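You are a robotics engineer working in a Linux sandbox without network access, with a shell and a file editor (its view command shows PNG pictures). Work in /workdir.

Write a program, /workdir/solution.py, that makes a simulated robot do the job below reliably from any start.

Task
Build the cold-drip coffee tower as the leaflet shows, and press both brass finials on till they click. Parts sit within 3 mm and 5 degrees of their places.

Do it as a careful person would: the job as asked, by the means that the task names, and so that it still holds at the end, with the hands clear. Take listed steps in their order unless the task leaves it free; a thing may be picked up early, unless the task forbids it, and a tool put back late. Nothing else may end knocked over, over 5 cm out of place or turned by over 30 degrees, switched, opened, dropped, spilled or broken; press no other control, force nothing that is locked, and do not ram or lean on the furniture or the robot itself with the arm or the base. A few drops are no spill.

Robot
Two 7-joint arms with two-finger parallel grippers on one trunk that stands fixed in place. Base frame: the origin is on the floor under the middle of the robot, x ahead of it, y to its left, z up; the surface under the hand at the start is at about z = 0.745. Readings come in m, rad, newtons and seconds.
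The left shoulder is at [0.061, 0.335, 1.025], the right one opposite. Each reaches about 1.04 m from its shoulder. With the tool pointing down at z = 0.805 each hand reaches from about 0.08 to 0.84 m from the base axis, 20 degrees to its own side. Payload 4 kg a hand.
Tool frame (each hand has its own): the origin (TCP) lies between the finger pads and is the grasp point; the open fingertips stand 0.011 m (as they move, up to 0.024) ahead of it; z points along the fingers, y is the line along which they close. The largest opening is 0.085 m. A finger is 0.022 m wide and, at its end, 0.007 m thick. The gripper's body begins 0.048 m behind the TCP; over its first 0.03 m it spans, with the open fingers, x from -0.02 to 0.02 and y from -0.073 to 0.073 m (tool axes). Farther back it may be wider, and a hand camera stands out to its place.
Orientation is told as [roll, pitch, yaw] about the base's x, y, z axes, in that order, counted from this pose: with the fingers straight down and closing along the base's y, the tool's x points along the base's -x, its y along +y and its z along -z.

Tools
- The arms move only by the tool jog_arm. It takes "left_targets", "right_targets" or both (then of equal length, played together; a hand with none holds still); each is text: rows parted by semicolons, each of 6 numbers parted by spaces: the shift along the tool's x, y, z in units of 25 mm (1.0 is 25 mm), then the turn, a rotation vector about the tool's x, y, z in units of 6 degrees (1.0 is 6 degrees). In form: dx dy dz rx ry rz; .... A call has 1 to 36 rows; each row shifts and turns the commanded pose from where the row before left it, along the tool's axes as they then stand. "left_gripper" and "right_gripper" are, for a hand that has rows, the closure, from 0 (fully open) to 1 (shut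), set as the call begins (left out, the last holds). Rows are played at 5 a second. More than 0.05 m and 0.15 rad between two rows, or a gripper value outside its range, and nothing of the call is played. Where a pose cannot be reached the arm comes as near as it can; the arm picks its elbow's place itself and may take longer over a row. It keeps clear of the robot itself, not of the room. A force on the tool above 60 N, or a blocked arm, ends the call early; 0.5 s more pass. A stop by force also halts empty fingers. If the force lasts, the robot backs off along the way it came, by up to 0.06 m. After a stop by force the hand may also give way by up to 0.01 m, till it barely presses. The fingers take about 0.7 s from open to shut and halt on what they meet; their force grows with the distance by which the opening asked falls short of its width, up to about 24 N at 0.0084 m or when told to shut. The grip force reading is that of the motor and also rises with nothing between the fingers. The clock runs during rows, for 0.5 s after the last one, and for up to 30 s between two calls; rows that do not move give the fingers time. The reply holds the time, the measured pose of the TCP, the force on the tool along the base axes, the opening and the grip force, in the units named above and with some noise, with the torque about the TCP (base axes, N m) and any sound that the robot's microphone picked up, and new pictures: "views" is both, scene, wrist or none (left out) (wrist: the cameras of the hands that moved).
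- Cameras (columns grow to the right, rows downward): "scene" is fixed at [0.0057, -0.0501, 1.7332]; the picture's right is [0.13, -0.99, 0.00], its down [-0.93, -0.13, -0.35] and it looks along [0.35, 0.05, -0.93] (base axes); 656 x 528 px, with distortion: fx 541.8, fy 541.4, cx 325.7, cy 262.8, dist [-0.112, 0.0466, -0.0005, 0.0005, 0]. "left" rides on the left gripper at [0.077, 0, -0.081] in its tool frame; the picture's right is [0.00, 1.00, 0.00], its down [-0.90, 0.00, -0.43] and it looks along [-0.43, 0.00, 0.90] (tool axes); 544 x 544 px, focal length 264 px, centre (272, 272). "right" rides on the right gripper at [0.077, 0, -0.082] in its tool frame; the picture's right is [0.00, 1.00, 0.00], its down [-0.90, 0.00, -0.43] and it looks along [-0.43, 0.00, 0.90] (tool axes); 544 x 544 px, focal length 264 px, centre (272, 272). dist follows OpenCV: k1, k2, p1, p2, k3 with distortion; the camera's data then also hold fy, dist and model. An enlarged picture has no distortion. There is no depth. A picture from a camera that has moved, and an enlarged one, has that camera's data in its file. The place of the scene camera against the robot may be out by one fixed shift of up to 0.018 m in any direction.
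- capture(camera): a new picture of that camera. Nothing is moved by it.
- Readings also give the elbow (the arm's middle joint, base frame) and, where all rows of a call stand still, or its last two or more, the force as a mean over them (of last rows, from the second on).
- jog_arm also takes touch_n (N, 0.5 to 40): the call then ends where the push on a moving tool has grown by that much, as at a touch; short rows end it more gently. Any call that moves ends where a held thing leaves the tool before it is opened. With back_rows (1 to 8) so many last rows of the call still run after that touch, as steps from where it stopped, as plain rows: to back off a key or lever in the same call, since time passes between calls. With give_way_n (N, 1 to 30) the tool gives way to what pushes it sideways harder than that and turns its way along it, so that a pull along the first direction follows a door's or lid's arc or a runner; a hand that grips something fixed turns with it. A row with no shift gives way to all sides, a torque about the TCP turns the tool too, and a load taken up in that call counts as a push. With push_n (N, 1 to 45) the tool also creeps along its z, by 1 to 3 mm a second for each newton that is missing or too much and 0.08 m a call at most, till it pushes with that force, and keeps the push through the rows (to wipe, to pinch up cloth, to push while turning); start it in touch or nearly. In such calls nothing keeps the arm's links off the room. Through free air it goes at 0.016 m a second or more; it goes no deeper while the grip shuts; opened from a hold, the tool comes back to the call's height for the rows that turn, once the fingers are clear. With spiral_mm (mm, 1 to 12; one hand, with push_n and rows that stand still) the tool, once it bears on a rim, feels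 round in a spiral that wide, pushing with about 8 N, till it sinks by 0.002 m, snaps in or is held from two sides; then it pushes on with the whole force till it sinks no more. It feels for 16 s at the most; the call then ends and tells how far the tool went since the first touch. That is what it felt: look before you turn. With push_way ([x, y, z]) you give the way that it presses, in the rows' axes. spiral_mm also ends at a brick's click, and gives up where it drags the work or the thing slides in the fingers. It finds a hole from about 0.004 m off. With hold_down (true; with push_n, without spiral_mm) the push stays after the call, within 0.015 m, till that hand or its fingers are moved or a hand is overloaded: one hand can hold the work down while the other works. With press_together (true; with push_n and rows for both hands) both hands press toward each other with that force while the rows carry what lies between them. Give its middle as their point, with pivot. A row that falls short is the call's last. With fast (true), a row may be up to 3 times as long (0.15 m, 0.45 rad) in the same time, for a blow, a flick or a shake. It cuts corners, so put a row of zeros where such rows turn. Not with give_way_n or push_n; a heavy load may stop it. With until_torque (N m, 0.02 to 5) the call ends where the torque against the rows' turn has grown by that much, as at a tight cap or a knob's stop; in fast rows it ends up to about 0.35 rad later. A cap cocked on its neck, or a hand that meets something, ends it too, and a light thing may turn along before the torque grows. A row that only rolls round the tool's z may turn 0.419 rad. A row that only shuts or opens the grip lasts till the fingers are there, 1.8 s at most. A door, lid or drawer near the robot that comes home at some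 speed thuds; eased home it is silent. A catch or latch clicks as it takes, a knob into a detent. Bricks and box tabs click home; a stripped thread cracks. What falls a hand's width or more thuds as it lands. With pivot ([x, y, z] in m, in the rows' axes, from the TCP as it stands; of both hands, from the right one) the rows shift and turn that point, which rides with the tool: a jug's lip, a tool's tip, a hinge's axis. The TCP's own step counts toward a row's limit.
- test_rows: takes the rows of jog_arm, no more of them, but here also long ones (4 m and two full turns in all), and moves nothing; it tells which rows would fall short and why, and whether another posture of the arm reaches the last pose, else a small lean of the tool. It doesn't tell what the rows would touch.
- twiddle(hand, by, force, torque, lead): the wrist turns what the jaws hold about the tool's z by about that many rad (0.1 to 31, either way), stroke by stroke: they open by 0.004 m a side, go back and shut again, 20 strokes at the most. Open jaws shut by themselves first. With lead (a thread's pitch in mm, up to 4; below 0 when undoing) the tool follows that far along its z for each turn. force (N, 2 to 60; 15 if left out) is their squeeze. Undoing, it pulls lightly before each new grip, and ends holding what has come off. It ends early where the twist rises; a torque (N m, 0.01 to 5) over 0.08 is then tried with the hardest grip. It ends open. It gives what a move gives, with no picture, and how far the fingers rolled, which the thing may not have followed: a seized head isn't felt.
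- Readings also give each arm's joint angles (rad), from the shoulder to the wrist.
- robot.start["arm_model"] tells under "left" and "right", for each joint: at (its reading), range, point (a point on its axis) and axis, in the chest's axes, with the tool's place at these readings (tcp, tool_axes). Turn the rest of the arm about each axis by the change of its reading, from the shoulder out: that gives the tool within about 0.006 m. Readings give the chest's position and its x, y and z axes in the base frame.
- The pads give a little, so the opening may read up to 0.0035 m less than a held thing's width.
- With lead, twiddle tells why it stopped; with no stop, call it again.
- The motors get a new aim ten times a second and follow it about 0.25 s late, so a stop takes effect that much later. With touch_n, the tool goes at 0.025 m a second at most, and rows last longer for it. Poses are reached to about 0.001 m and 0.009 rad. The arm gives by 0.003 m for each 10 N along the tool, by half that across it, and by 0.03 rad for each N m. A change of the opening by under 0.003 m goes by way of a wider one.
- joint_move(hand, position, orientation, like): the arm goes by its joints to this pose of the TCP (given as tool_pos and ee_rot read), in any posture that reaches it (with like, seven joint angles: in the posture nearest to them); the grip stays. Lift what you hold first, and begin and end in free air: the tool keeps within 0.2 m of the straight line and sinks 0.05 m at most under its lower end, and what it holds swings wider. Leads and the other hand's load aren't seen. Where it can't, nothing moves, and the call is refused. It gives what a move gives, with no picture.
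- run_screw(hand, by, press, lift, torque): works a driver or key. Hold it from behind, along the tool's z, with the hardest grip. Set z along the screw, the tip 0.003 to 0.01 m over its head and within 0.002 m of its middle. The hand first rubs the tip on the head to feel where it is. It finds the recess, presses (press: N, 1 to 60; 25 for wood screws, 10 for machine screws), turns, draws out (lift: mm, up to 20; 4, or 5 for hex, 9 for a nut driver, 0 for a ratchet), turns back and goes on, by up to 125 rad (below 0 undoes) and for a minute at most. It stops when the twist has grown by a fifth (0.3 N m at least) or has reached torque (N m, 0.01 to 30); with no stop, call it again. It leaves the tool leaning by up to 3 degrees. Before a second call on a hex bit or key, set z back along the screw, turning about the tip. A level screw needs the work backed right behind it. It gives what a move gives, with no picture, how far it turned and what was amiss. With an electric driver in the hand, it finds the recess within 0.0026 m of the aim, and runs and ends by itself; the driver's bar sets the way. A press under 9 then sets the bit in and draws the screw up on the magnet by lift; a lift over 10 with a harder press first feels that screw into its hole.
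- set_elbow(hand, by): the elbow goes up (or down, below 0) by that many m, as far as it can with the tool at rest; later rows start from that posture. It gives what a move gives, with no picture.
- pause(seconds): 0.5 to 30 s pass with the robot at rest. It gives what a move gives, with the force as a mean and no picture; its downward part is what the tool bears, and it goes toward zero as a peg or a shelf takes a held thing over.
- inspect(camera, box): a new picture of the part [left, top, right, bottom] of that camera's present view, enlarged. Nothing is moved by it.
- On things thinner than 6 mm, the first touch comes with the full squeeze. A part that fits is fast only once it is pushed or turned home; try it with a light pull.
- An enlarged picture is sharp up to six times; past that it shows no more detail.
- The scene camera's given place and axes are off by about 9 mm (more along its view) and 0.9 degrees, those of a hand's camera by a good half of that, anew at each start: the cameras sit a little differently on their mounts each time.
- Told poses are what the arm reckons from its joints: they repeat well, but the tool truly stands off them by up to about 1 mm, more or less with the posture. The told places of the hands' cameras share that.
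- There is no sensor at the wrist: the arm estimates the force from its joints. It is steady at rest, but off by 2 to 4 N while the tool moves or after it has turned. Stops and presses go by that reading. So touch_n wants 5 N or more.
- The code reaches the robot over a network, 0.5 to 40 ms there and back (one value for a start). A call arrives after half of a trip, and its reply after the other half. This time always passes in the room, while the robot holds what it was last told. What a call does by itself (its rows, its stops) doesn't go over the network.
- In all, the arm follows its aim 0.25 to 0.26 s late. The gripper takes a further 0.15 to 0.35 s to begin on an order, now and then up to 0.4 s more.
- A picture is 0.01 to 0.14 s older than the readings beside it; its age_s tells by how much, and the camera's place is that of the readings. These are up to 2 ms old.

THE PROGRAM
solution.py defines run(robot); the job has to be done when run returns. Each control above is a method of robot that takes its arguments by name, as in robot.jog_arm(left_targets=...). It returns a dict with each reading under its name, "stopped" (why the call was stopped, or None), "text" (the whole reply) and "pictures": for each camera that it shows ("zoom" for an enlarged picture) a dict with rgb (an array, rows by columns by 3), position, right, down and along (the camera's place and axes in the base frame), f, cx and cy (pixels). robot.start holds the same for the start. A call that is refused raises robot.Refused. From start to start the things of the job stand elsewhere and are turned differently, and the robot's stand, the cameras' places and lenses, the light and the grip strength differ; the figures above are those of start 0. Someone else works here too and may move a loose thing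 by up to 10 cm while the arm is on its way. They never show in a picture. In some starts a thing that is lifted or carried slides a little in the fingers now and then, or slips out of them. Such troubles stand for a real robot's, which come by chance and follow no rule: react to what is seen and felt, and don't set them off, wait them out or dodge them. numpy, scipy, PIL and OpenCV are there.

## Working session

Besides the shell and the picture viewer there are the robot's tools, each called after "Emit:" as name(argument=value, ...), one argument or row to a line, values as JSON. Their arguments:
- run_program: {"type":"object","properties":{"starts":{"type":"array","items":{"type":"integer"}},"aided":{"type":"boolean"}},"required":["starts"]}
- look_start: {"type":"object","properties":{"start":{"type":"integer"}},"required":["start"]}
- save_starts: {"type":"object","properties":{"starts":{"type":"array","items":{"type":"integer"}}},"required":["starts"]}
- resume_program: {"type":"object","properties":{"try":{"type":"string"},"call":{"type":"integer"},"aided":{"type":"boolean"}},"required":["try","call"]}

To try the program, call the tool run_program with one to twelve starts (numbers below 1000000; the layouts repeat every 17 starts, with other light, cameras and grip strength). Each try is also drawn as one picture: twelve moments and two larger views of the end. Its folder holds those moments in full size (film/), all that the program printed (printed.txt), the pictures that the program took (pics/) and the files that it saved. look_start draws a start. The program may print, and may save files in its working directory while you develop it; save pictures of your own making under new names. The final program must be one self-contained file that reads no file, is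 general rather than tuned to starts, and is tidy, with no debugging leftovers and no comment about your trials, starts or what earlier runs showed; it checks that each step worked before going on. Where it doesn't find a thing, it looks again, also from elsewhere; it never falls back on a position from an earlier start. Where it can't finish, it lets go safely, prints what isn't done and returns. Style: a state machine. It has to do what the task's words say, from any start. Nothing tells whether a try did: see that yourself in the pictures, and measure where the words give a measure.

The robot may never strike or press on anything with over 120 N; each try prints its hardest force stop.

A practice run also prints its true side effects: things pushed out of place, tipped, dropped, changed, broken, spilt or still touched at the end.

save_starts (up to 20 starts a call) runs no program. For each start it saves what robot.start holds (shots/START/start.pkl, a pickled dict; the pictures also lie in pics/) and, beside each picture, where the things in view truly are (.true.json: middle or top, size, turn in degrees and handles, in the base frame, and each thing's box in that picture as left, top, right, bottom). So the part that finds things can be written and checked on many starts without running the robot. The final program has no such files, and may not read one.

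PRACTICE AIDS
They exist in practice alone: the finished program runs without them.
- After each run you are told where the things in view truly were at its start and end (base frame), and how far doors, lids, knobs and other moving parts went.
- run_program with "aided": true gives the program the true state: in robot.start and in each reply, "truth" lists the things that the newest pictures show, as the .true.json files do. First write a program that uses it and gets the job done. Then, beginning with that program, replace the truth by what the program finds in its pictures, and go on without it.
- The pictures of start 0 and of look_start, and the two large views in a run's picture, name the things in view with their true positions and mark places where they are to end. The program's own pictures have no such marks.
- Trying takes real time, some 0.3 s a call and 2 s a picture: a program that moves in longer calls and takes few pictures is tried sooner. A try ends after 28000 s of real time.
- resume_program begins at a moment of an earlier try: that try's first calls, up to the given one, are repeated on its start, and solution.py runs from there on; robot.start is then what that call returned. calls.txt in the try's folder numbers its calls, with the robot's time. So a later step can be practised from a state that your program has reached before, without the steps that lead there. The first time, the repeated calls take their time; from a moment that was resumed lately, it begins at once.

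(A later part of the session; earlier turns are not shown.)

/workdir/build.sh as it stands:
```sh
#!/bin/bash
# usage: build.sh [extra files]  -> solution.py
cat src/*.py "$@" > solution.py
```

```bash
cd /workdir && cat src/g_search.py && cat exp/hooks.py && cat exp/dev.py
```

```text
# ---------------------------------------------------------------- searching the table

TABLE_HEIGHT = 0.745
TILE, CELL = 0.042, 0.006


def grid(x, y, step):
    """Points that fill the two ranges, at no height yet."""
    return np.array(list(itertools.product(*[np.arange(low, high + 1e-6, step) for low, high in (x, y)], [0.0])))


def peaks(kind, finds, count, apart):
    """Things at the best of the finds (score, middle, axes) that lie apart from each other."""
    things = []
    for _, middle, axes in sorted(finds, key=lambda find: -find[0]):
        if len(things) < count and all(np.linalg.norm(middle - thing.middle()) > apart or
                                       angle_between(axes[:, 2], thing.pose[:3, 2]) > 0.6 for thing in things):
            things.append(Thing(kind, posed(kind, middle, axes)))
    return things


def find_fixture(kind, turns, middles, views, clues):
    """The best match of a large thing that stands on a known level and turns about the vertical alone."""
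    scores = np.vstack([scan(kind, turns, part, clues) for part in np.array_split(middles, len(middles) // 400 + 1)])
    things = peaks(kind, zip(scores.max(1), middles, turns[scores.argmax(1)]), 5, 0.025)
    for thing in things:
        refit(thing, views, (), (0.02, 0.02, 0.002), (0.002, 0.002, 0.15), narrowing(0.008, 0.002))
    verdicts = [judge(thing, views, (), 0.003) for thing in things]
    return max(zip(things, verdicts), key=lambda pair: pair[1].edges + 0.3 * pair[1].colours)


def find_fixtures(views):
    """A world that holds the foot, the board under it and the leaflet."""
    clues = [Clues(view, 0.01) for view in views]
    yaws = np.array([turn(UP * angle * DEG) for angle in range(-32, 33, 4)])
    middles = grid((0.3, 0.85), (-0.35, 0.35), 0.008) + UP * (TABLE_HEIGHT + 0.012) + FOOT.middle
    foot, on_foot = find_fixture(FOOT, yaws, middles, views, clues)
    board = Thing(BOARD, foot.pose @ frame((-0.06, 0, -0.012)))
    refit(board, views, foot.opaque(), (0.02, 0.02, 0.001), (0.001, 0.001, 0.05), narrowing(0.008, 0.002))
    middles = grid((0.1, 0.5), (-0.55, 0.55), 0.01) + (*foot.pose[:2, 3], TABLE_HEIGHT + 0.1485 * np.sin(LEAFLET_SLOPE))
    leaflet, on_leaflet = find_fixture(LEAFLET, yaws @ turn((0, -LEAFLET_SLOPE, 0)), middles, views, clues)
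    if min(on_foot.merit, on_leaflet.merit) < 0:
        raise Setback('the foot and the leaflet are not both in sight')
    return World(board, foot, leaflet)


def calibrate(lens, views, world):
    """Finds from views of the foot how the camera is turned about the fingers; gives the foot's pose in them."""
    level = frame((*world.foot.pose[:2, 3], TABLE_HEIGHT + 0.012), turn(UP * turn_of(world.foot.pose[:3, :3])))
    fingers = frame(place(inverse(views[0].told @ lens.seat) @ views[0].tool, (0.011, 0, 0)))

    def seat(values):
        return lens.seat @ fingers @ frame(axes=turn(values[6:])) @ inverse(fingers)
    values, support = fit(FOOT, views, lambda values, view: inverse(view.told @ seat(values)) @ level @ nudge(values),
                          [0.01, 0.01, 0.0005, 1e-4, 1e-4, 0.03] + [0.008] * 3, narrowing(0.012, 0.001))
    lens.seat = seat(values)
    points = place(world.board.pose, grid((-0.14, 0.14), (-0.34, 0.34), 0.01) + UP * 0.012)
    lens.tint = np.median(np.vstack([view.values(points[view.shows(view.project(points))]) for view in views]), 0)
    return level @ nudge(values), support


def anchor(view, things, blockers=(), reaches=(0.004, 0.003, 0.002, 0.001, 0.0006), shift=0.0012, swing=0.005):
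    """Takes up the arm's small error at this posture, so that the things stand in the view where they are known to."""
    camera = view.pose
    about = frame(camera[:3, 3])

    def drift(values):
        return about @ nudge(values) @ inverse(about)
    values, _ = fit(things, [view], lambda values, _: inverse(drift(values) @ camera), freedom(shift, swing),
                    reaches, blockers)
    view.drift = drift(values) @ view.drift


def follow_shift(world, views):
    """Moves the board and the foot, with what stands on them, to where the views show them, if they were pushed."""
    tower = [world.foot, *world.parts(built=True)]
    aboard = [thing for thing in world.parts(built=False)
              if ground(world, thing.middle()[None])[0] > world.board.pose[2, 3]]
    for base, *riders in ([world.board, *tower, *aboard], tower):
        seen, blockers = Thing(base.kind, base.pose), world.opaque([base])
        refit(seen, views, blockers, (0.03, 0.03, 0.0002), (1e-4, 1e-4, 0.05), narrowing(0.02, 0.002))
        gain = judge(seen, views, blockers, 0.002).edges - judge(base, views, blockers, 0.002).edges
        if gain > 0.2 and np.any(np.array(gap(seen.pose, base.pose)) > (0.005, 1.5 * DEG)):
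            print(f'The {base.kind.name} has shifted.')
            motion = seen.pose @ inverse(base.pose)
            for thing in (base, *riders):
                thing.pose = motion @ thing.pose


def ground(world, points):
    """The height of the next level under each point: the table, the board, the foot or a shelf."""
    heights = np.full(len(points), world.board.pose[2, 3])
    for thing in world.things:
        if thing.kind in (BOARD, FOOT, SHELF) and thing.pose[2, 2] > 0.99:
            spans, local = thing.kind.slabs[0].spans, place(inverse(thing.pose), points)
            over = (np.abs(local[:, :2]) < spans[:2, 1]).all(1) & (local[:, 2] > spans[2, 1] - 0.002)
            heights[over] = np.maximum(heights[over], thing.pose[2, 3] + spans[2, 1])
    return heights


def all_tiles(world):
    """Places just over the table and over the shelves that cover all where a part may have come to lie."""
    tiles = [place(world.board.pose, grid((-0.18, 0.46), (-0.63, 0.63), TILE) + UP * 0.032)]
    row = grid((0, 0), (-2 * TILE, 2 * TILE), TILE) + UP * 0.02
    tiles += [place(thing.pose, row) for thing in world.things if thing.kind is SHELF]
    return np.vstack(tiles)


def candidates(world, kind, tiles, clues, count, askew=False):
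    """The likeliest poses at which a part of this kind rests in one of the tiles; if askew, also propped up."""
    cells, finds = grid(*[((CELL - TILE) / 2, (TILE - CELL) / 2)] * 2, CELL), []
    leans = (-18, 0, 18) if askew else (0,)
    for tilt in {rest + lean for rest in RESTS[kind] for lean in leans if 0 <= rest + lean <= 180}:
        turns, height = rest_turns(kind, tilt)
        for tile in tiles:
            middles = tile + cells
            middles[:, 2] = ground(world, middles) + height
            views = best_views(middles.mean(0), list(clues), 4)
            unrest = sorted(clues[view].restless(middles.mean(0), kind.extent + TILE / 2) for view in views)
            if unrest and unrest[len(unrest) // 2] > 4 * kind.extent:
                scores = scan(kind, turns, middles, [clues[view] for view in views])
                cell, which = np.unravel_index(scores.argmax(), scores.shape)
                finds.append((scores.max(), middles[cell], turns[which]))
    return peaks(kind, finds, count, 0.02)


def overlap(thing, solids):
    """How deep the thing would stand in the solids."""
    kind = thing.kind
    points = place(thing.pose, np.vstack([kind.middle + share * (kind.skin - kind.middle) for share in (1, 0.6, 0.2)]))
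    return -clearance(solids, points[None], np.zeros(len(points)))[0]


def settle(world, thing, views, instead=None):
    """Fits a loose thing to the views; gives its merit there, less a charge for reaching into other things."""
    views, blockers = best_views(thing.middle(), views, 5), world.opaque([thing, instead])
    refit(thing, views, blockers, 0.005, 0.12, (0.004, 0.002, 0.001, 0.0007))
    depth = overlap(thing, world.solids([thing, instead]))
    return judge(thing, views, blockers, 0.0008).merit - 25 * max(depth - 0.002, 0)


def polish(world, thing, views):
    """The same; a thing that seems to reach into another is also tried leaning on it."""
    solids = world.solids([thing])
    tries = [(settle(world, thing, views), thing)]
    if overlap(thing, solids) > 0.002:
        for heading in np.arange(8) * np.pi / 4:
            lean = min(0.3, 0.009 / thing.kind.extent)
            axes = turn(lean * np.array([np.cos(heading), np.sin(heading), 0])) @ thing.pose[:3, :3]
            leaning = Thing(thing.kind, posed(thing.kind, thing.middle() + UP * 0.006, axes))
            if overlap(leaning, solids) < 0.004:
                tries.append((settle(world, leaning, views, thing), leaning))
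    merit, best = max(tries, key=lambda pair: pair[0])
    thing.pose = best.pose
    return merit


def search(world, kinds, views, askew):
    """Looks everywhere for things of these kinds; gives each find with its merit, the best first."""
    clues, offers = {view: Clues(view, 0.004, world.things) for view in views}, []
    for kind in dict.fromkeys(kinds):
        things = candidates(world, kind, all_tiles(world), clues, 4 + 4 * kinds.count(kind) + 6 * askew, askew)
        offers += [(settle(world, thing, views), thing) for thing in things]
    return sorted(offers, key=lambda offer: -offer[0])


def clashes(thing, others):
    """Whether the thing cannot be there together with the others."""
    return any(max(overlap(thing, other.solids()), overlap(other, thing.solids())) > 0.005 or
               thing.distance(other) < (0.009 if other.kind is thing.kind else 0.017)
               for other in others)


def best_set(world, kinds, offers):
    """Of the offers, at most one thing for each of the kinds: the set that the views bear out best."""
    offers = [(merit, thing) for merit, thing in offers
              if merit > 0 and not clashes(thing, [other for other in world.things if other.kind is thing.kind])]
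    choices = [(0.0, [])]
    for kind in kinds:
        choices += [(total + 0.1 + merit, things + [thing]) for total, things in choices for merit, thing in offers
                    if thing.kind is kind and not clashes(thing, things)]
        choices = sorted(choices, key=lambda choice: -choice[0])[:12]
    return choices[0][1]


def aligned(kind, pose, like):
    """The same pose of a part, told by those of its equivalent axes that are nearest to like."""
    axes = pose[:3, :3]
    if kind.round:
        return frame(pose[:3, 3], swung(like[:3, :3], axes[:, 2]))
    twins = [axes * signs for signs in ((1, 1, 1), (-1, -1, 1), (1, -1, -1), (-1, 1, -1))]
    return posed(kind, place(pose, kind.middle), max(twins, key=lambda twin: np.trace(twin.T @ like[:3, :3])))


def offset(kind, pose, other):
    """How far a part's middle lies from where it would be at the other pose, and by what angle it is turned."""
    pose = aligned(kind, pose, other)
    return place(pose, kind.middle) - place(other, kind.middle), gap(pose, other)[1]


def stock_level(world, thing):
    """The height at which the board's pegs, supports or stand hold the thing, or None if they do not hold it."""
    for kind, at in STOCK:
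        home = place(world.board.pose, at)
        if kind is thing.kind and np.linalg.norm(thing.pose[:3, 3] - home) < 0.008 and thing.pose[2, 2] > 0.99:
            return home[2]
    return None


def at_rest(world, thing, views):
    """The nearest pose at which the thing rests on a level, as the views would see it; None if it can only lean."""
    kind, axis, middle, level = thing.kind, thing.pose[:3, 2], thing.middle(), stock_level(world, thing)
    tilt = DEG * min(RESTS[kind], key=lambda rest: abs(rest * DEG - angle_between(axis, UP))) if level is None else 0.0
    pose = posed(kind, middle, swung(thing.pose[:3, :3], np.sin(tilt) * unit(axis * (1, 1, 0)) + np.cos(tilt) * UP))
    lift = ground(world, middle[None])[0] - place(pose, kind.skin)[:, 2].min() if level is None else level - pose[2, 3]
    sight = sum((unit(view.pose[:3, 3] - middle) for view in views), 0.2 * UP)
    pose = shifted(pose, lift * sight / sight[2])
    return pose if level is not None or overlap(Thing(kind, pose), world.solids([thing])) < 0.003 else None


def pinpoint(world, thing, views):
    """Fits a thing to the views, at rest on a level unless it clearly lies otherwise; gives the verdict on it."""
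    blockers, resting, tries = world.opaque([thing]), at_rest(world, thing, views), []
    starts = [] if resting is None else [(resting, 0.0002, (0.001, 0.001, 0.1), 0.07)]
    if resting is None or np.any(np.array(gap(resting, thing.pose)) > (0.002, 2 * DEG)):
        starts.append((thing.pose, 0.002, 0.05, 0.0))
    for pose, rise, swing, favour in starts:
        trial = Thing(thing.kind, pose)
        refit(trial, views, blockers, (0.004, 0.004, rise), swing, (0.003, 0.002, 0.001, 0.0006))
        verdict = judge(trial, views, blockers, 0.0008)
        tries.append((verdict.merit + favour, verdict, trial.pose))
    _, verdict, thing.pose = max(tries, key=lambda entry: entry[0])
    return verdict


def socket_shows(world, finial, views):
    """Whether a standing finial turns its socket up: flat brass is evenly lit, the cone and the socket are not."""
    top, unevenness = finial.middle() + UP * 0.012, np.full(2, 1e-3)
    inner, outer = (np.vstack([ring(top[:2], radius, top[2], 0.001)[0] for radius in radii])
                    for radii in ((0.002, 0.0045), (0.0082, 0.009)))
    for view in views:
        if view.shows(view.project(outer)).all() and not blocked(world.opaque([finial]), outer, view.pose[:3, 3]).any():
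            unevenness += [view.values(points)[:, 0].std() for points in (inner, outer)]
    return unevenness[0] > 0.8 * unevenness[1] if unevenness.sum() > 0.01 else finial.pose[2, 2] < 0


def trace_finial(finial, view):
    """Turns a finial so that its outline covers the patch of brass colour at its place, if one of its rests does."""
    middle, brass = finial.middle(), (likeness(view.image - view.lens.tint, 'brass') > 0.5).astype(np.uint8)
    brass = cv2.morphologyEx(brass, cv2.MORPH_CLOSE, np.ones((7, 7)))
    contours = cv2.findContours(brass, cv2.RETR_EXTERNAL, cv2.CHAIN_APPROX_SIMPLE)[0]
    blobs = [cv2.convexHull(contour.astype(np.float32)) for contour in contours if cv2.contourArea(contour) > 50]
    patch = max(blobs, key=lambda hull: cv2.pointPolygonTest(hull, view.project(middle).tolist(), True), default=None)
    rates = (view.project(middle + 1e-3 * np.eye(3)[:2]) - view.project(middle)).T / 1e-3

    def centroid(hull):
        moments = cv2.moments(hull)
        return np.array([moments['m10'], moments['m01']]) / moments['m00']
    best = 0.8
    for tilt, heading in [(0, 0), *((90, heading) for heading in range(0, 360, 5))] if blobs else ():
        pose = posed(FINIAL, middle, turn(UP * heading * DEG) @ turn((0, tilt * DEG, 0)))
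        hull = view.hull(place(pose, FINIAL.skin))
        shift = centroid(patch) - centroid(hull)
        shared = cv2.intersectConvexConvex(patch, hull + shift.astype(np.float32))[0]
        match = shared / (cv2.contourArea(patch) + cv2.contourArea(hull) - shared)
        if match > best:
            best, finial.pose = match, shifted(pose, (*np.linalg.solve(rates, shift), 0))


def identify(world, thing, views):
    """Tries every way in which the thing may rest at its place, and keeps the best; gives its merit."""
    kind = thing.kind
    if stock_level(world, thing) is not None and pinpoint(world, thing, views).merit > 0.15:
        return pinpoint(world, thing, views).merit
    clues = {view: Clues(view, 0.003, [other for other in world.things if other is not thing]) for view in views}
    tiles = grid((-TILE / 2, TILE / 2), (-TILE / 2, TILE / 2), TILE) + thing.middle() + UP * 0.01
    rivals = [(settle(world, rival, views, thing), rival) for rival in candidates(world, kind, tiles, clues, 6)]
    entries = [(settle(world, thing, views), thing)] + [(merit - 0.01, rival) for merit, rival in rivals if merit > 0]
    thing.pose = aligned(kind, max(entries, key=lambda entry: entry[0])[1].pose, thing.pose)
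    if kind is FINIAL:
        trace_finial(thing, views[0])
        settle(world, thing, views)
        if abs(thing.pose[2, 2]) > 0.95:
            thing.pose = posed(kind, thing.middle(), turn((np.pi * socket_shows(world, thing, views), 0, 0)))
    return polish(world, thing, views)


def stays(world, thing, views):
    """Whether a loose thing is still where it was; one that the views hardly show is taken to be."""
    before = thing.pose
    verdict = pinpoint(world, thing, best_views(thing.middle(), views, 4))
    if verdict.exposure < 0.45 or verdict.merit < 0:
        thing.pose = before
    return verdict.exposure < 0.45 or verdict.merit > -0.06


def misfit(world, thing, views, trusted):
    """How far a part is from its place in the tower, as a share of what is allowed, and the pose at which it shows.

    The share is infinite if the part is not there; a trusted one counts as there unless the views speak against it.
    """
    views, blockers, tries = best_views(thing.middle(), views, 4), world.opaque([thing]), []
    views = [view for view in views if judge(thing, [view], blockers).exposure > 0.3]
    if not views:
        return (0.0 if trusted else np.inf), thing.pose
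    for raised in (0, 0.005, 0.012):
        trial = Thing(thing.kind, shifted(thing.pose, UP * raised))
        refit(trial, views, blockers, (0.002, 0.002, 0.002), 0.04, (0.002, 0.0012, 0.0008, 0.0005))
        tries.append((judge(trial, views, blockers).merit + (0 if raised else 0.04), trial))
    merit, trial = max(tries, key=lambda pair: pair[0])
    shift, angle = offset(thing.kind, trial.pose, thing.pose)
    share = max(np.linalg.norm(shift[:2]) / 0.004, shift[2] / 0.003, angle / max(4 * DEG, 0.002 / thing.kind.extent))
    return (share if merit > (-0.08 if trusted else 0.08) else np.inf), trial.pose


# ======== dev hooks
import pickle, time, traceback, builtins
_log = open('log.txt', 'w', buffering=1)
_S = dict(t=0.0, truth={}, shots=[], job=None, n=0)
np.set_printoptions(precision=1, suppress=True, linewidth=200)
KINDS = {k.name: k for k in (FOOT, BOARD, LEAFLET, CARAFE, DARK_PILLAR, PALE_PILLAR, SHELF, BREWER, SPREADER, FINIAL, TANK, LID, VALVE)}
def L(*a): builtins.print('%5.0f' % _S['t'], *a, file=_log)
def print(*a): builtins.print('%.0f' % _S['t'], *a); L('>>>', *a)
class _Proxy:
    def __init__(s, r): s._r = r; s.start = r.start; s.Refused = r.Refused
    def __getattr__(s, n):
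        f = getattr(s._r, n)
        def g(**k):
            r = f(**k); _S['t'] = r.get('time_s', _S['t']); _S['n'] += 1; _S['last'] = r
            if n == 'inspect': _S['truth'] = r.get('truth') or []
            if r.get('stopped') and 'as much as was asked' not in str(r['stopped']): L('   STOP', n, r['stopped'][:150])
            for l in r['text'].split('\n'):
                if l.startswith('heard'): L('   ', l)
            return r
        return g
def _terr(kind, pose):
    c = [t for t in _S['truth'] if t['name'] == kind.name]
    if not c: return ''
    m = place(pose, kind.middle); t = min(c, key=lambda t: np.linalg.norm(t['centre'] - m))
    return 'err %s tilt %.0f/%.0f' % ((m - t['centre']) * 1000, np.degrees(np.arccos(np.clip(pose[2, 2], -1, 1))), t['tilt'])
def _wrap(cls, name, after):
    f = getattr(cls, name) if cls else globals()[name]
    @functools.wraps(f)
    def g(*a, **k):
        t0 = time.process_time(); r = f(*a, **k); after(r, time.process_time() - t0, *a, **k); return r
    setattr(cls, name, g) if cls else globals().__setitem__(name, g)
def _state(name):
    f = getattr(Job, name)
    def g(self, *a, **k):
        _S['job'] = self; _S['state'] = name
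        if name not in ('overlook', 'approach', 'take', 'carry', 'seat', 'release', 'check', 'plan'): L(name.upper(), 'call', _S['n'])
        return f(self, *a, **k)
    setattr(Job, name, g)
for _n in 'wake orient survey plan overlook approach take carry put_back seat press release check review recover finish'.split(): _state(_n)
def _shot(view, dt, hand, points=None):
    p = dict(_S['last']['pictures']['zoom']); p['rgb'] = cv2.imencode('.png', p['rgb'])[1]
    w = hand.world
    view.number = len(_S['shots'])
    _S['shots'].append(dict(pic=p, hand=hand.arm.name, tool=hand.arm.pose, joints=hand.arm.joints, opening=hand.arm.opening, state=_S['state'], t=_S['t'], truth=_S['truth'],
        seat=hand.lens.seat, tint=hand.lens.tint, hold=hand.hold, load=w.things.index(hand.load) if hand.load else None,
        things=[(t.kind.name, t.pose, t.built) for t in w.things] if w else None,
        target=w.things.index(_S['job'].transfer.thing) if w and _S['job'].transfer and _S['job'].transfer.thing in w.things else None,
        goal=(_S['job'].transfer.goal.pose, _S['job'].transfer.goal.depth) if _S['job'].transfer else None))
_wrap(Hand, 'shoot', _shot)
def _desc(t): return '%d/%d' % (np.degrees(np.arctan2(t[1, 2] + 1e-3 * t[1, 0], t[0, 2] + 1e-3 * t[0, 0])), np.degrees(np.arccos(np.clip(-t[2, 2], -1, 1))))
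def _plan(r, dt, job):
    t = job.transfer
    if t and job.step: L('PLAN', STEPS.index(job.step), t.thing.kind.name, t.thing.middle().round(3).tolist(), t.hand.arm.name, t.grasp.attitude, 'cost %.1f' % t.cost, _desc(t.take), _desc(t.leave), 'bearers', len(job.bearers), 'cpu %.0f' % dt, 'call', _S['n'])
_wrap(Job, 'plan', _plan)
_wrap(None, 'calibrate', lambda r, dt, *a: L('  calibrate %.2f' % r[1], r[0][:3, 3] * 1000))
_wrap(None, 'identify', lambda r, dt, w, t, v: L('  identify #%d %.2f' % (v[-1].number, r), 'tilt %.0f' % np.degrees(np.arccos(np.clip(t.pose[2, 2], -1, 1)))))
_wrap(Job, 'confirm', lambda r, dt, j, v: L('  confirm', r, offset(j.transfer.thing.kind, j.transfer.thing.pose, j.transfer.source.pose)[0] * 1000, _terr(j.transfer.thing.kind, j.transfer.thing.pose)))
def _pin(r, dt, w, t, v):
    if _S['state'] in ('overlook', 'survey') and r.exposure > 0.45 and r.merit < 0.05: L('    weak', t.kind.name, [x.number for x in v], '%.2f %.2f %.2f' % (r.edges, r.colours, r.exposure))
_wrap(None, 'pinpoint', _pin)
_wrap(None, 'misfit', lambda r, dt, w, t, v, trusted: L('  misfit', t.kind.name, [x.number for x in v], '%.2f' % r[0], offset(t.kind, r[1], t.pose)[0] * 1000, '%.1f' % np.degrees(offset(t.kind, r[1], t.pose)[1]), _terr(t.kind, t.pose)))
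_wrap(None, 'search', lambda r, dt, w, k, v, t: L('  search cpu %.0f' % dt, len(v), [x.name for x in k], [(x.kind.name, x.middle().round(3).tolist(), round(np.degrees(np.arccos(np.clip(x.pose[2, 2], -1, 1))))) for x in [o[1] for o in r if o[0] > -0.2][:9]], np.round([o[0] * 100 for o in r][:12])))
_wrap(None, 'best_set', lambda r, dt, w, k, o: k and L('  found', [(x.kind.name, x.middle().round(3).tolist(), round(np.degrees(np.arccos(np.clip(x.pose[2, 2], -1, 1))))) for x in r]))
_wrap(Hand, 'face', lambda r, dt, h, *a: r or L('  no viewpoint', h.arm.name, a[:4]))
_wrap(Pilot, 'escape', lambda r, dt, h: L('  escape', h.arm.name))
_wrap(Arm, 'swing', lambda r, dt, a, q: np.abs(q).sum() == np.abs(HOME_JOINTS).sum() or L('  swing piece', q))
_g = Hand.gauge
def _gauge(h, berth, *a):
    before = h.arm.pose @ h.hold; r, trim = _g(h, berth, *a); s, ang = offset(h.load.kind, h.load.pose, before)
    L('  gauge #%d slid' % (len(_S['shots']) - 1), s * 1000, '%.1f deg' % np.degrees(ang), 'drift', (place(berth.pose, h.load.kind.middle) - place(r @ inverse(h.arm.pose) @ h.load.pose, h.load.kind.middle)) * 1000, 'trim', trim[:2] * 1000, 'to go', (r[:3, 3] - h.arm.pose[:3, 3]) * 1000, _terr(h.load.kind, h.load.pose))
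    _S['seated'] = r; return r, trim
Hand.gauge = _gauge
Arm.force = property(lambda a: np.array(_S['last'][a.name + '_ft_force']))
_m = Arm.move
def _move(a, w, **k):
    r = _m(a, w, **k)
    if k.get('touch_n') == 6 and 'seated' in _S: L('  down', (a.pose[:3, 3] - _S['seated'][:3, 3]) * 1000, 'F', a.force, 'open %.1f' % (a.opening * 1000), '' if not r else 'NO TOUCH')
    elif not r: L('  move stopped', a.stopped[:100], a.force)
    return r
Arm.move = _move
def run(robot):
    try: Job(_Proxy(robot)).run()
    except Exception: L(traceback.format_exc()); raise
    finally:
        pickle.dump(_S['shots'], open('shots.pkl', 'wb')); L('END calls', _S['n'], 'shots', len(_S['shots']), 'cpu %.0f' % time.process_time())
import glob,sys,pickle,time
sys.path.insert(0,'/workdir')
for _f in sorted(glob.glob('/workdir/src/*.py'))+['/workdir/exp/aid.py']: exec(compile(open(_f).read(),_f,'exec'))
from mont import mont
np.set_printoptions(precision=2,suppress=True,linewidth=200)
def load(p):
    d=pickle.load(open(p,'rb')); d['lens']={'left':Lens(),'right':Lens()}
    for m in d['meta']:
        m['pic']['rgb']=cv2.imdecode(m['pic']['rgb'],1)
        m['view']=View(m['pic'],d['lens'][m['hand']],m['tool'],m['opening']); m['view'].rgb=m['pic']['rgb']
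    d['world']=true_world(d['truth'])
    return d
def overlay(view,items,up=1,gain=1.4,spacing=0.002,crop=None):
    im=cv2.resize(np.clip(view.rgb*gain,0,255).astype('u1'),None,fx=up,fy=up,interpolation=cv2.INTER_CUBIC)
    for kind,pose in items:
        _,px,_=view.edges(kind,inverse(view.pose)@pose,spacing,[])
        for u,v in px: cv2.circle(im,(int(((u+.5)*up-.5)*16),int(((v+.5)*up-.5)*16)),12,(255,0,255),-1,cv2.LINE_AA,4)
    return im
KINDS = {k.name: k for k in (FOOT, BOARD, LEAFLET, CARAFE, DARK_PILLAR, PALE_PILLAR, SHELF, BREWER, SPREADER, FINIAL, TANK, LID, VALVE)}
class Shots:
    def __init__(s, run):
        s.raw = pickle.load(open(sorted(glob.glob('/workdir/runs/%s*/shots.pkl' % run),key=len)[0], 'rb')); s.lens = {'left': Lens(), 'right': Lens()}
        for m in s.raw: s.lens[m['hand']].seat = m['seat']; s.lens[m['hand']].tint = m['tint']
    def view(s, i):
        m = s.raw[i]; p = dict(m['pic']); p['rgb'] = cv2.imdecode(p['rgb'], 1)
        v = View(p, s.lens[m['hand']], m['tool'], m['opening']); v.rgb = p['rgb']; v.number = i
        return v
    def world(s, i):
        th = [Thing(KINDS[n], p.copy(), b) for n, p, b in s.raw[i]['things']]
        w = World(*th[:3]); w.things = th; return w
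def show(ims, cols, size=544, name='/tmp/m.png'):
    ims = [cv2.resize(im, (size, size), interpolation=cv2.INTER_AREA) for im in ims]
    ims += [ims[0] * 0] * (-len(ims) % cols)
    cv2.imwrite(name, np.vstack([np.hstack(ims[i:i + cols]) for i in range(0, len(ims), cols)])[..., ::-1])
class FakeArm: pass
def replay_gauge(S, i, leeway=0.002, hold=None):
    """Runs Hand.gauge on the saved shot i."""
    m = S.raw[i]; W = S.world(i); v = S.view(i)
    h = Hand.__new__(Hand); h.world = W; h.load = W.things[m['load']]; h.hold = m['hold'].copy() if hold is None else hold
    h.arm = FakeArm(); h.arm.pose = m['tool']; h.arm.opening = m['opening']; h.shoot = lambda pts=None: v
    goal = Berth(*m['goal']); th = Thing(h.load.kind, goal.pose)
    bearers = [t for t in [W.foot] + W.parts(True) if overlap(th, t.solids()) > -0.002]
    r, h.trim = h.gauge(goal, bearers, leeway)
    return r, h, v, bearers
def true_of(m, kind, near):
    c = [t for t in m['truth'] if t['name'] == kind.name]
    return np.array(min(c, key=lambda t: np.linalg.norm(np.array(t['centre']) - near))['centre']) if c else np.full(3, np.nan)
```

```bash
cd /workdir && ./build.sh exp/hooks.py && cat runs/025_start111/calls.txt | awk 'NR>=150 && NR<=330' | cut -c1-110
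```

```text
150 271.5 s jog_arm
151 272.4 s test_rows
152 274.3 s jog_arm
153 276.4 s jog_arm
154 278.4 s jog_arm
155 281.6 s jog_arm
156 281.7 s test_rows
157 284.2 s jog_arm
158 285.8 s jog_arm
159 286.1 s test_rows
160 288.0 s jog_arm
161 289.9 s jog_arm
162 291.2 s jog_arm
163 291.3 s inspect
164 291.5 s test_rows
165 292.8 s jog_arm
166 292.9 s inspect
167 293.0 s test_rows
168 294.9 s jog_arm
169 297.5 s jog_arm
170 298.8 s jog_arm
171 300.8 s joint_move
172 301.2 s test_rows
173 303.8 s jog_arm
174 306.2 s jog_arm
175 306.2 s inspect
176 306.7 s test_rows
177 307.8 s jog_arm
178 307.8 s inspect
179 316.5 s test_rows
180 318.5 s jog_arm
181 320.9 s jog_arm
182 321.1 s test_rows
183 322.8 s jog_arm
184 322.8 s inspect
185 323.1 s test_rows
186 325.2 s jog_arm
187 325.2 s inspect
188 325.5 s test_rows
189 327.3 s jog_arm
190 327.3 s inspect
191 327.5 s test_rows
192 329.6 s jog_arm
193 329.7 s inspect
194 329.8 s test_rows
195 331.6 s jog_arm
196 333.0 s jog_arm
197 333.2 s test_rows
198 335.1 s jog_arm
199 335.1 s inspect
200 335.3 s test_rows
201 337.2 s jog_arm
202 337.3 s inspect
203 337.5 s test_rows
204 339.2 s jog_arm
205 340.4 s jog_arm
206 340.4 s inspect
207 340.6 s test_rows
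208 342.4 s jog_arm
209 343.7 s jog_arm
210 343.7 s inspect
211 371.8 s jog_arm
212 372.4 s test_rows
213 374.3 s jog_arm
214 376.1 s jog_arm
215 377.9 s jog_arm
216 379.6 s jog_arm
217 381.0 s jog_arm
218 381.0 s inspect
219 381.5 s inspect
220 392.6 s test_rows
221 394.3 s jog_arm
222 396.1 s jog_arm
223 397.7 s jog_arm
224 399.3 s joint_move
225 400.1 s jog_arm
226 400.5 s test_rows
227 402.2 s jog_arm
228 403.7 s jog_arm
229 403.8 s inspect
230 404.2 s inspect
231 406.7 s jog_arm
232 406.9 s test_rows
233 408.9 s jog_arm
234 408.9 s inspect
235 420.3 s test_rows
236 422.1 s jog_arm
237 424.6 s jog_arm
238 426.2 s jog_arm
239 426.9 s jog_arm
240 427.2 s test_rows
241 429.0 s jog_arm
242 430.8 s jog_arm
243 432.4 s jog_arm
244 432.4 s inspect
245 432.8 s inspect
246 440.7 s test_rows
247 442.6 s jog_arm
248 445.1 s jog_arm
249 446.7 s jog_arm
250 448.0 s jog_arm
251 448.4 s test_rows
252 450.1 s jog_arm
253 452.4 s jog_arm
254 452.4 s inspect
255 453.0 s inspect
256 455.7 s jog_arm
257 455.9 s test_rows
258 457.8 s jog_arm
259 457.9 s inspect
260 470.4 s test_rows
261 472.1 s jog_arm
262 474.6 s jog_arm
263 476.2 s jog_arm
264 476.9 s jog_arm
265 477.3 s test_rows
266 479.9 s jog_arm
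267 481.6 s jog_arm
268 483.1 s jog_arm
269 483.2 s inspect
270 483.7 s inspect
271 493.9 s test_rows
272 495.7 s jog_arm
273 498.2 s jog_arm
274 499.7 s jog_arm
275 501.1 s jog_arm
276 501.5 s test_rows
277 504.0 s jog_arm
278 505.6 s jog_arm
279 505.6 s inspect
280 506.2 s inspect
281 509.4 s jog_arm
282 509.7 s test_rows
283 511.6 s jog_arm
284 511.6 s inspect
285 525.4 s test_rows
286 527.3 s jog_arm
287 529.2 s jog_arm
288 530.8 s jog_arm
289 531.5 s jog_arm
290 532.0 s test_rows
291 534.5 s jog_arm
292 536.2 s jog_arm
293 537.8 s jog_arm
294 537.8 s inspect
295 538.3 s inspect
296 547.4 s test_rows
297 549.9 s jog_arm
298 551.7 s jog_arm
299 553.2 s jog_arm
300 554.8 s jog_arm
301 555.0 s test_rows
302 556.8 s jog_arm
303 558.3 s jog_arm
304 558.3 s inspect
305 558.8 s inspect
306 561.6 s jog_arm
307 561.7 s test_rows
308 563.6 s jog_arm
309 563.6 s inspect
310 568.0 s test_rows
311 569.9 s jog_arm
312 572.4 s jog_arm
313 574.7 s jog_arm
```

Emit:
run_program(
  starts=[111],
  aided=true,
)

```text
start 111: the program ran to its end; ended at 1328 s after 741 calls; force stops 0; side effects: none; picture: runs/026_start111/film.png
truly, at the start (base frame, m): carafe middle [0.437, 0.078, 0.807], turned 8.0 degrees; long dark pillar middle [0.54, 0.145, 0.832], turned -90.0 degrees; short pale pillar middle [0.54, -0.235, 0.82], turned -90.0 degrees; tower shelf middle [0.335, 0.05, 0.774], turned -90.0 degrees; long dark pillar middle [0.54, 0.085, 0.832], turned -90.0 degrees; short pale pillar middle [0.54, -0.295, 0.82], turned -90.0 degrees; tower shelf middle [0.335, -0.2, 0.774], turned -90.0 degrees; short brew cylinder middle [0.522, 0.291, 0.782], turned -108.0 degrees; drip spreader middle [0.335, 0.231, 0.77], turned 77.0 degrees; tall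 water tank middle [0.677, -0.439, 0.774], turned 67.0 degrees; tank lid middle [0.468, -0.411, 0.766], turned 77.0 degrees; drip valve rod middle [0.335, -0.365, 0.816], turned -90.0 degrees; brass finial middle [0.266, -0.26, 0.756], turned 92.0 degrees; brass finial middle [0.457, -0.216, 0.769], turned 73.0 degrees; beige parts board middle [0.435, -0.075, 0.8], turned -90.0 degrees; slate foot middle [0.495, -0.075, 0.775], turned -90.0 degrees
truly, at the end (base frame, m): carafe middle [0.495, -0.074, 0.827], turned 114.0 degrees; long dark pillar middle [0.495, -0.15, 0.852], turned -46.0 degrees; short pale pillar middle [0.495, -0.15, 0.975], turned -105.0 degrees; tower shelf middle [0.495, -0.075, 0.907], turned 90.0 degrees; long dark pillar middle [0.495, 0.0, 0.852], turned 135.0 degrees; short pale pillar middle [0.495, 0.0, 0.975], turned 151.0 degrees; tower shelf middle [0.496, -0.074, 1.017], turned 90.0 degrees; short brew cylinder middle [0.495, -0.076, 0.925], turned -124.0 degrees; drip spreader middle [0.496, -0.075, 0.968], turned 135.0 degrees; tall water tank middle [0.496, -0.074, 1.057], turned 71.0 degrees; tank lid middle [0.497, -0.073, 1.119], turned 93.0 degrees; drip valve rod middle [0.497, -0.073, 1.09], turned -150.0 degrees; brass finial middle [0.495, -0.15, 1.035], turned -8.0 degrees; brass finial middle [0.495, 0.0, 1.035], turned 73.0 degrees
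142 Setback: the carafe is no longer where it was
538 Setback: the left arm was stopped on its way: stopped in row 6 (left hand): the held thing left the tool; the commanded pose is now the measured one
1328 The tower is built and both finials clicked.
```

```bash
cd /workdir && cat runs/026_start111/log.txt | cut -c1-220 | head -90; ls runs/025_start111/pics | wc -l; ls runs/025_start111/pics | tail -60 | head -30; sed -n 110,152p runs/025_start111/calls.txt | tr '\n' ';'
```

```text
    0 WAKE call 0
   19 ORIENT call 6
   42   calibrate 0.73 [495.5 -73.1 756.6]
   57   calibrate 0.77 [494.2 -74.  756.8]
   77   calibrate 0.76 [500.5 -73.7 757.6]
   96   calibrate 0.69 [497.4 -75.1 757.1]
   96 SURVEY call 76
   96   search cpu 32 10 ['carafe', 'short brew cylinder', 'drip spreader', 'brass finial', 'brass finial', 'tall water tank', 'tank lid'] [('drip spreader', [0.333, 0.23, 0.774], 1), ('tank lid', [0.471, -0.413, 0.766],
   96   found [('carafe', [0.437, 0.078, 0.809], 0), ('short brew cylinder', [0.52, 0.292, 0.782], 1), ('drip spreader', [0.333, 0.23, 0.774], 1), ('brass finial', [0.267, -0.262, 0.755], 88), ('brass finial', [0.459, -0
   96 PLAN 0 carafe [0.437, 0.078, 0.808] right (45.0, True) cost 3.9 0/44 135/45 bearers 1 cpu 5 call 76
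  129   identify #21 0.25 tilt 0
  129   confirm True [ 0.1  0.7 -1. ] err [-0.3  0.6  0.3] tilt 0/0
  142   identify #22 -0.18 tilt 0
  142 >>> Setback: the carafe is no longer where it was
  142 RECOVER call 90
  151 REVIEW call 95
  173   misfit carafe [23, 24, 25, 26] inf [ 1.5 -0.3  0.3] 2.4 err [  26.8 -208.5   20.5] tilt 0/0
  203 SURVEY call 149
  203   search cpu 9 12 ['carafe'] [('carafe', [0.468, 0.134, 0.809], 0), ('carafe', [0.468, 0.134, 0.807], 180)] [ 33.  14. -37. -41. -41. -42. -42. -49.]
  203   found [('carafe', [0.468, 0.134, 0.809], 0)]
  203 PLAN 0 carafe [0.468, 0.134, 0.808] right (45.0, True) cost 4.0 30/44 135/45 bearers 1 cpu 6 call 149
  228   identify #36 0.22 tilt 0
  228   confirm True [ 0.4  0.5 -1.1] err [-0.3  0.9  0.3] tilt 0/0
  235   identify #37 0.21 tilt 0
  235   confirm True [ 0.4  0.5 -1. ] err [-0.3  0.9  0.3] tilt 0/0
  255   gauge #38 slid [-1.4 -0.1  0.1] 0.1 deg drift [ 0.2  0.3 -0.5] trim [0.1 0.1] to go [  1.   -0.3 -69.7] err [ 0.5 -0.5  1.7] tilt 0/0
  259   gauge #39 slid [-0.1 -0.3 -0.1] 0.0 deg drift [ 0.4  0.5 -0.7] trim [-0.1  0.3] to go [-0.8  0.5 -8.2] err [ 0.3 -0.5  2.2] tilt 0/0
  268   down [-0.   0.5  1. ] F [0.7 0.1 1.3] open 59.2 
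  271   misfit carafe [40] 0.26 [-0.1  0.9  0.8] 0.4 err [ 0.8 -0.5  0.5] tilt 0/0
  271 PLAN 1 long dark pillar [0.541, 0.086, 0.832] right (52.5, True) cost 2.9 105/52 -29/52 bearers 1 cpu 6 call 178
  281   identify #42 0.32 tilt 0
  281   confirm True [-1.2  0.1  0. ] err [-0.4  1.1  0.3] tilt 0/0
  285   identify #43 0.33 tilt 0
  285   confirm True [-1.2  0.1  0. ] err [-0.4  1.   0.3] tilt 0/0
  302   gauge #44 slid [-1.5  0.8  0.6] 0.5 deg drift [-0.6  0.8 -0.6] trim [-0.5  0. ] to go [  2.4  -1.  -80.5] err [ 1.7 -0.3  0.5] tilt 0/0
  306   gauge #45 slid [-0.3  0.1  0.4] 0.0 deg drift [-0.6  0.9 -0.7] trim [-0.4  0. ] to go [  0.7  -0.1 -20.2] err [ 0.7 -0.3  1.4] tilt 0/0
  310   down [ 0.4  0.5 13.7] F [-2.1 -0.3  1.6] open 23.6 
  313   gauge #46 slid [-0.2  0.   0.5] 0.0 deg drift [-0.4  0.7 -0.7] trim [-0.3  0. ] to go [ -0.6   0.4 -42.1] err [ 0.7 -0.7  1.3] tilt 0/0
  315   gauge #47 slid [-0.1 -0.2  0.4] 0.0 deg drift [-0.7  1.  -0.8] trim [-0.4 -0. ] to go [  0.4   0.8 -20.5] err [ 1.1 -0.3  1.7] tilt 0/0
  323   down [-0.2  0.1  1.3] F [ 1.1  1.1 -1.4] open 23.6 
  326   misfit long dark pillar [48] 0.56 [-0.8  0.1  1.7] 0.1 err [0.7 0.5 0.5] tilt 0/0
  326 PLAN 2 long dark pillar [0.539, 0.147, 0.832] right (45.0, True) cost 3.5 45/44 90/45 bearers 1 cpu 7 call 210
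  341   identify #50 0.42 tilt 0
  341   confirm True [ 0.7 -0.5  0. ] err [-0.6  1.1  0.3] tilt 0/0
  346   identify #51 0.43 tilt 0
  346   confirm True [ 0.8 -0.5  0.1] err [-0.5  1.2  0.3] tilt 0/0
  364   gauge #52 slid [-1.2 -0.4  0.6] 0.3 deg drift [-0.8  1.  -1.5] trim [0.3 0.3] to go [  2.6  -1.2 -80.7] err [ 1.2 -0.5  0.6] tilt 0/0
  367   gauge #53 slid [0.4 0.2 0.6] 0.0 deg drift [-0.9  0.3 -1. ] trim [ 0.1 -0.2] to go [ -0.1   1.5 -20.9] err [ 1.  -1.4  1.3] tilt 0/0
  375   down [ 0.  -0.4 -0. ] F [-1.4 -0.8  1.3] open 23.9 
  378   misfit long dark pillar [54] 0.30 [ 0.8 -0.9 -0.5] 0.1 err [0.9 0.5 0.5] tilt 0/0
  378 PLAN 3 tower shelf [0.334, 0.049, 0.774] right (15.0, True) cost 2.0 90/14 -89/14 bearers 2 cpu 2 call 235
  388   identify #56 0.28 tilt 0
  388   confirm True [0.3 0.6 0.1] err [-1.1 -0.7 -0.2] tilt 0/0
  392   identify #57 0.32 tilt 0
  392   confirm True [0.3 0.7 0.1] err [-1.1 -0.6 -0.2] tilt 0/0
  411   gauge #58 slid [-0.  -0.5  0.4] 0.5 deg drift [-1.   0.1 -1. ] trim [-0. -0.] to go [  1.2   0.7 -89.4] err [ 1.6 -2.2  2.4] tilt 0/0
  415   gauge #59 slid [-0.4  0.1  0.2] 0.1 deg drift [-0.4 -0.1 -0.1] trim [ 0. -0.] to go [ -0.3   0.3 -30.9] err [ 1.5 -1.7  2.9] tilt 0/1
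  420   down [ 0.4  1.2 18.2] F [ 0.9 -1.2  0.4] open 56.1 
  423   gauge #60 slid [-0.2 -0.6  2.5] 8.2 deg drift [-0.4 -0.1 -0. ] trim [0.  0.1] to go [ -0.1   0.5 -54.2] err [ 1.3 -1.7  3.8] tilt 8/7
  427   gauge #61 slid [ 0.2  0.2 -0.1] 0.1 deg drift [-0.2  0.8  0.4] trim [0.1 0.2] to go [ -0.1  -1.3 -51.3] err [ 1.  -2.1  2.8] tilt 0/2
  429   gauge #62 slid [ 0.1 -0.2 -0. ] 0.1 deg drift [-0.1  0.4  0. ] trim [0.2 0.3] to go [  0.3   0.4 -29. ] err [ 1.5 -1.4  2.9] tilt 1/2
  438   down [ 0.6 -0.4  3.4] F [ 0.9 -0.4  2.3] open 56.1 
  441   misfit tower shelf [63] 0.57 [ 0.2 -0.3  1.7] 0.3 err [ 0.8 -0.5 -0. ] tilt 0/0
  441 PLAN 4 short brew cylinder [0.52, 0.293, 0.782] left (37.5, True) cost 2.5 -74/37 -89/37 bearers 1 cpu 3 call 271
  457   identify #65 0.51 tilt 0
  457   confirm True [ 0.1 -1.3  0.1] err [-2.   0.2 -0.2] tilt 0/0
  462   identify #66 0.51 tilt 0
  462   confirm True [ 0.2 -1.3  0.1] err [-2.   0.2 -0.2] tilt 0/0
  476   gauge #67 slid [-0.8  0.3  0.9] 0.4 deg drift [ 1.8 -1.9 -0.7] trim [ 0.7 -1.8] to go [ -1.6   2.3 -88.1] err [-1.4  1.1  0.8] tilt 0/0
  480   gauge #68 slid [ 0.1  0.1 -0.1] 0.0 deg drift [ 1.8  0.  -0.4] trim [0.8 0. ] to go [  0.2  -2.3 -28.3] err [-1.3  0.9  0.7] tilt 0/0
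  487   down [-0.5 -0.8 12.5] F [ 1.3 -0.4 -1.2] open 50.8 
  490   gauge #69 slid [-0.1 -0.4  0. ] 0.1 deg drift [ 1.8  0.  -0.3] trim [0.8 0. ] to go [  1.3   2.2 -48.9] err [-0.3  0.3  1.2] tilt 0/0
  492   gauge #70 slid [-0.4  0.2  0.2] 0.0 deg drift [ 2.2  0.  -0.4] trim [0.9 0. ] to go [  0.4   0.2 -28. ] err [-0.9  1.4  1.4] tilt 1/0
  501   down [ 0.8 -0.2  0.9] F [0.9 0.9 1.2] open 50.8 
  505   misfit short brew cylinder [71] 0.14 [ 0.1 -0.3  0.4] 0.3 err [ 0.8  0.5 -0. ] tilt 0/0
  505 PLAN 5 drip spreader [0.33, 0.229, 0.77] left (7.5, True) cost 6.5 -149/7 -89/7 bearers 1 cpu 10 call 305
  520   identify #73 0.52 tilt 0
  520   confirm True [ 2.  1. -0.] err [-2.5 -0.9 -0.3] tilt 0/0
  526   identify #74 0.55 tilt 0
  526   confirm True [2.1 1.  0. ] err [-2.5 -0.8 -0.2] tilt 0/0
  538    STOP jog_arm stopped in row 6 (left hand): the held thing left the tool; the commanded pose is now the measured one
  538     heard: thud
  538 >>> Setback: the left arm was stopped on its way: stopped in row 6 (left hand): the held thing left the tool; the commanded pose is now the measured one
  538 RECOVER call 320
  552 REVIEW call 328
  572   misfit short brew cylinder [75, 76, 77, 78] 0.06 [ 0.  -0.2  0.1] 0.1 err [ 0.8  0.5 -0. ] tilt 0/0
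  572   misfit drip spreader [75, 76, 77, 78] inf [0.1 1.2 0.8] 3.4 err [ 147.8 -296.5  198. ] tilt 0/0
  605 SURVEY call 379
  605   search cpu 9 12 ['drip spreader'] [('drip spreader', [0.346, 0.221, 0.774], 1), ('drip spreader', [0.345, 0.222, 0.768], 141), ('drip spreader', [0.349, 0.222, 0.768], 167), ('drip spreader', [0.354, 0.217, 0.759
  605   found [('drip spreader', [0.346, 0.221, 0.774], 1)]
140
204_zoom.json
204_zoom.png
207_zoom.json
207_zoom.png
214_zoom.json
214_zoom.png
217_zoom.json
217_zoom.png
220_zoom.json
220_zoom.png
223_zoom.json
223_zoom.png
229_zoom.json
229_zoom.png
232_zoom.json
232_zoom.png
237_zoom.json
237_zoom.png
241_zoom.json
241_zoom.png
250_zoom.json
250_zoom.png
251_zoom.json
251_zoom.png
262_zoom.json
262_zoom.png
263_zoom.json
263_zoom.png
267_zoom.json
267_zoom.png
110 196.1 s jog_arm;111 196.1 s inspect;112 196.6 s inspect;113 198.4 s jog_arm;114 198.6 s test_rows;115 200.6 s jog_arm;116 200.6 s inspect;117 204.7 s jog_arm;118 206.8 s jog_arm;119 208.6 s jog_arm;120 209.3 s test_rows;121 211.9 s jog_arm;122 213.6 s jog_arm;123 216.2 s jog_arm;124 218.0 s jog_arm;125 220.0 s jog_arm;126 220.0 s inspect;127 224.1 s jog_arm;128 224.1 s inspect;129 225.8 s jog_arm;130 231.7 s jog_arm;131 233.4 s jog_arm;132 235.3 s jog_arm;133 235.3 s inspect;134 245.5 s jog_arm;135 246.1 s test_rows;136 250.3 s jog_arm;137 250.3 s inspect;138 250.8 s inspect;139 252.4 s jog_arm;140 253.0 s test_rows;141 254.8 s jog_arm;142 256.5 s jog_arm;143 257.0 s test_rows;144 258.9 s jog_arm;145 261.5 s jog_arm;146 263.9 s jog_arm;147 263.9 s inspect;148 267.8 s jog_arm;149 269.8 s jog_arm;150 271.5 s jog_arm;151 272.4 s test_rows;152 274.3 s jog_arm;
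```

Emit:
resume_program(
  try="025_start111",
  call=226,
  aided=true,
)

```text
start 111: the program crashed; ended at 400 s after 0 calls; force stops 0; side effects: none; picture: runs/027_start111/film.png
truly, at the start (base frame, m): carafe middle [0.437, 0.078, 0.807], turned 8.0 degrees; long dark pillar middle [0.54, 0.145, 0.832], turned -90.0 degrees; short pale pillar middle [0.54, -0.235, 0.82], turned -90.0 degrees; tower shelf middle [0.335, 0.05, 0.774], turned -90.0 degrees; long dark pillar middle [0.54, 0.085, 0.832], turned -90.0 degrees; short pale pillar middle [0.54, -0.295, 0.82], turned -90.0 degrees; tower shelf middle [0.335, -0.2, 0.774], turned -90.0 degrees; short brew cylinder middle [0.522, 0.291, 0.782], turned -108.0 degrees; drip spreader middle [0.335, 0.231, 0.77], turned 77.0 degrees; tall water tank middle [0.677, -0.439, 0.774], turned 67.0 degrees; tank lid middle [0.468, -0.411, 0.766], turned 77.0 degrees; drip valve rod middle [0.335, -0.365, 0.816], turned -90.0 degrees; brass finial middle [0.266, -0.26, 0.756], turned 92.0 degrees; brass finial middle [0.457, -0.216, 0.769], turned 73.0 degrees; beige parts board middle [0.435, -0.075, 0.8], turned -90.0 degrees; slate foot middle [0.495, -0.075, 0.775], turned -90.0 degrees
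truly, at the end (base frame, m): carafe middle [0.495, -0.074, 0.827], turned 144.0 degrees; long dark pillar middle [0.417, 0.114, 0.776], turned -67.0 degrees; short pale pillar middle [0.54, -0.235, 0.82], turned -90.0 degrees; tower shelf middle [0.333, 0.051, 0.774], turned -85.0 degrees; long dark pillar middle [0.495, 0.0, 0.852], turned 135.0 degrees; short pale pillar middle [0.54, -0.295, 0.82], turned -90.0 degrees; tower shelf middle [0.335, -0.2, 0.774], turned -90.0 degrees; short brew cylinder middle [0.522, 0.291, 0.782], turned -108.0 degrees; drip spreader middle [0.335, 0.231, 0.77], turned 77.0 degrees; tall water tank middle [0.677, -0.439, 0.774], turned 67.0 degrees; tank lid middle [0.468, -0.411, 0.766], turned 77.0 degrees; drip valve rod middle [0.335, -0.365, 0.816], turned -90.0 degrees; brass finial middle [0.266, -0.26, 0.756], turned 92.0 degrees; brass finial middle [0.457, -0.216, 0.769], turned 73.0 degrees
Traceback (most recent call last):
  File "solution.py", line 2431, in run
    try: Job(_Proxy(robot)).run()
         ~~~^^^^^^^^^^^^^^^
  File "solution.py", line 1910, in __init__
    self.hands = [Hand(left, right), Hand(right, left)]
                  ~~~~^^^^^^^^^^^^^
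  File "solution.py", line 1754, in __init__
    self.whole = View(arm.robot.start['pictures'][arm.name], self.lens, arm.pose, arm.opening)
                      ~~~~~~~~~~~~~~~~~~~~~~~~~~~^^^^^^^^^^
KeyError: 'left'
```

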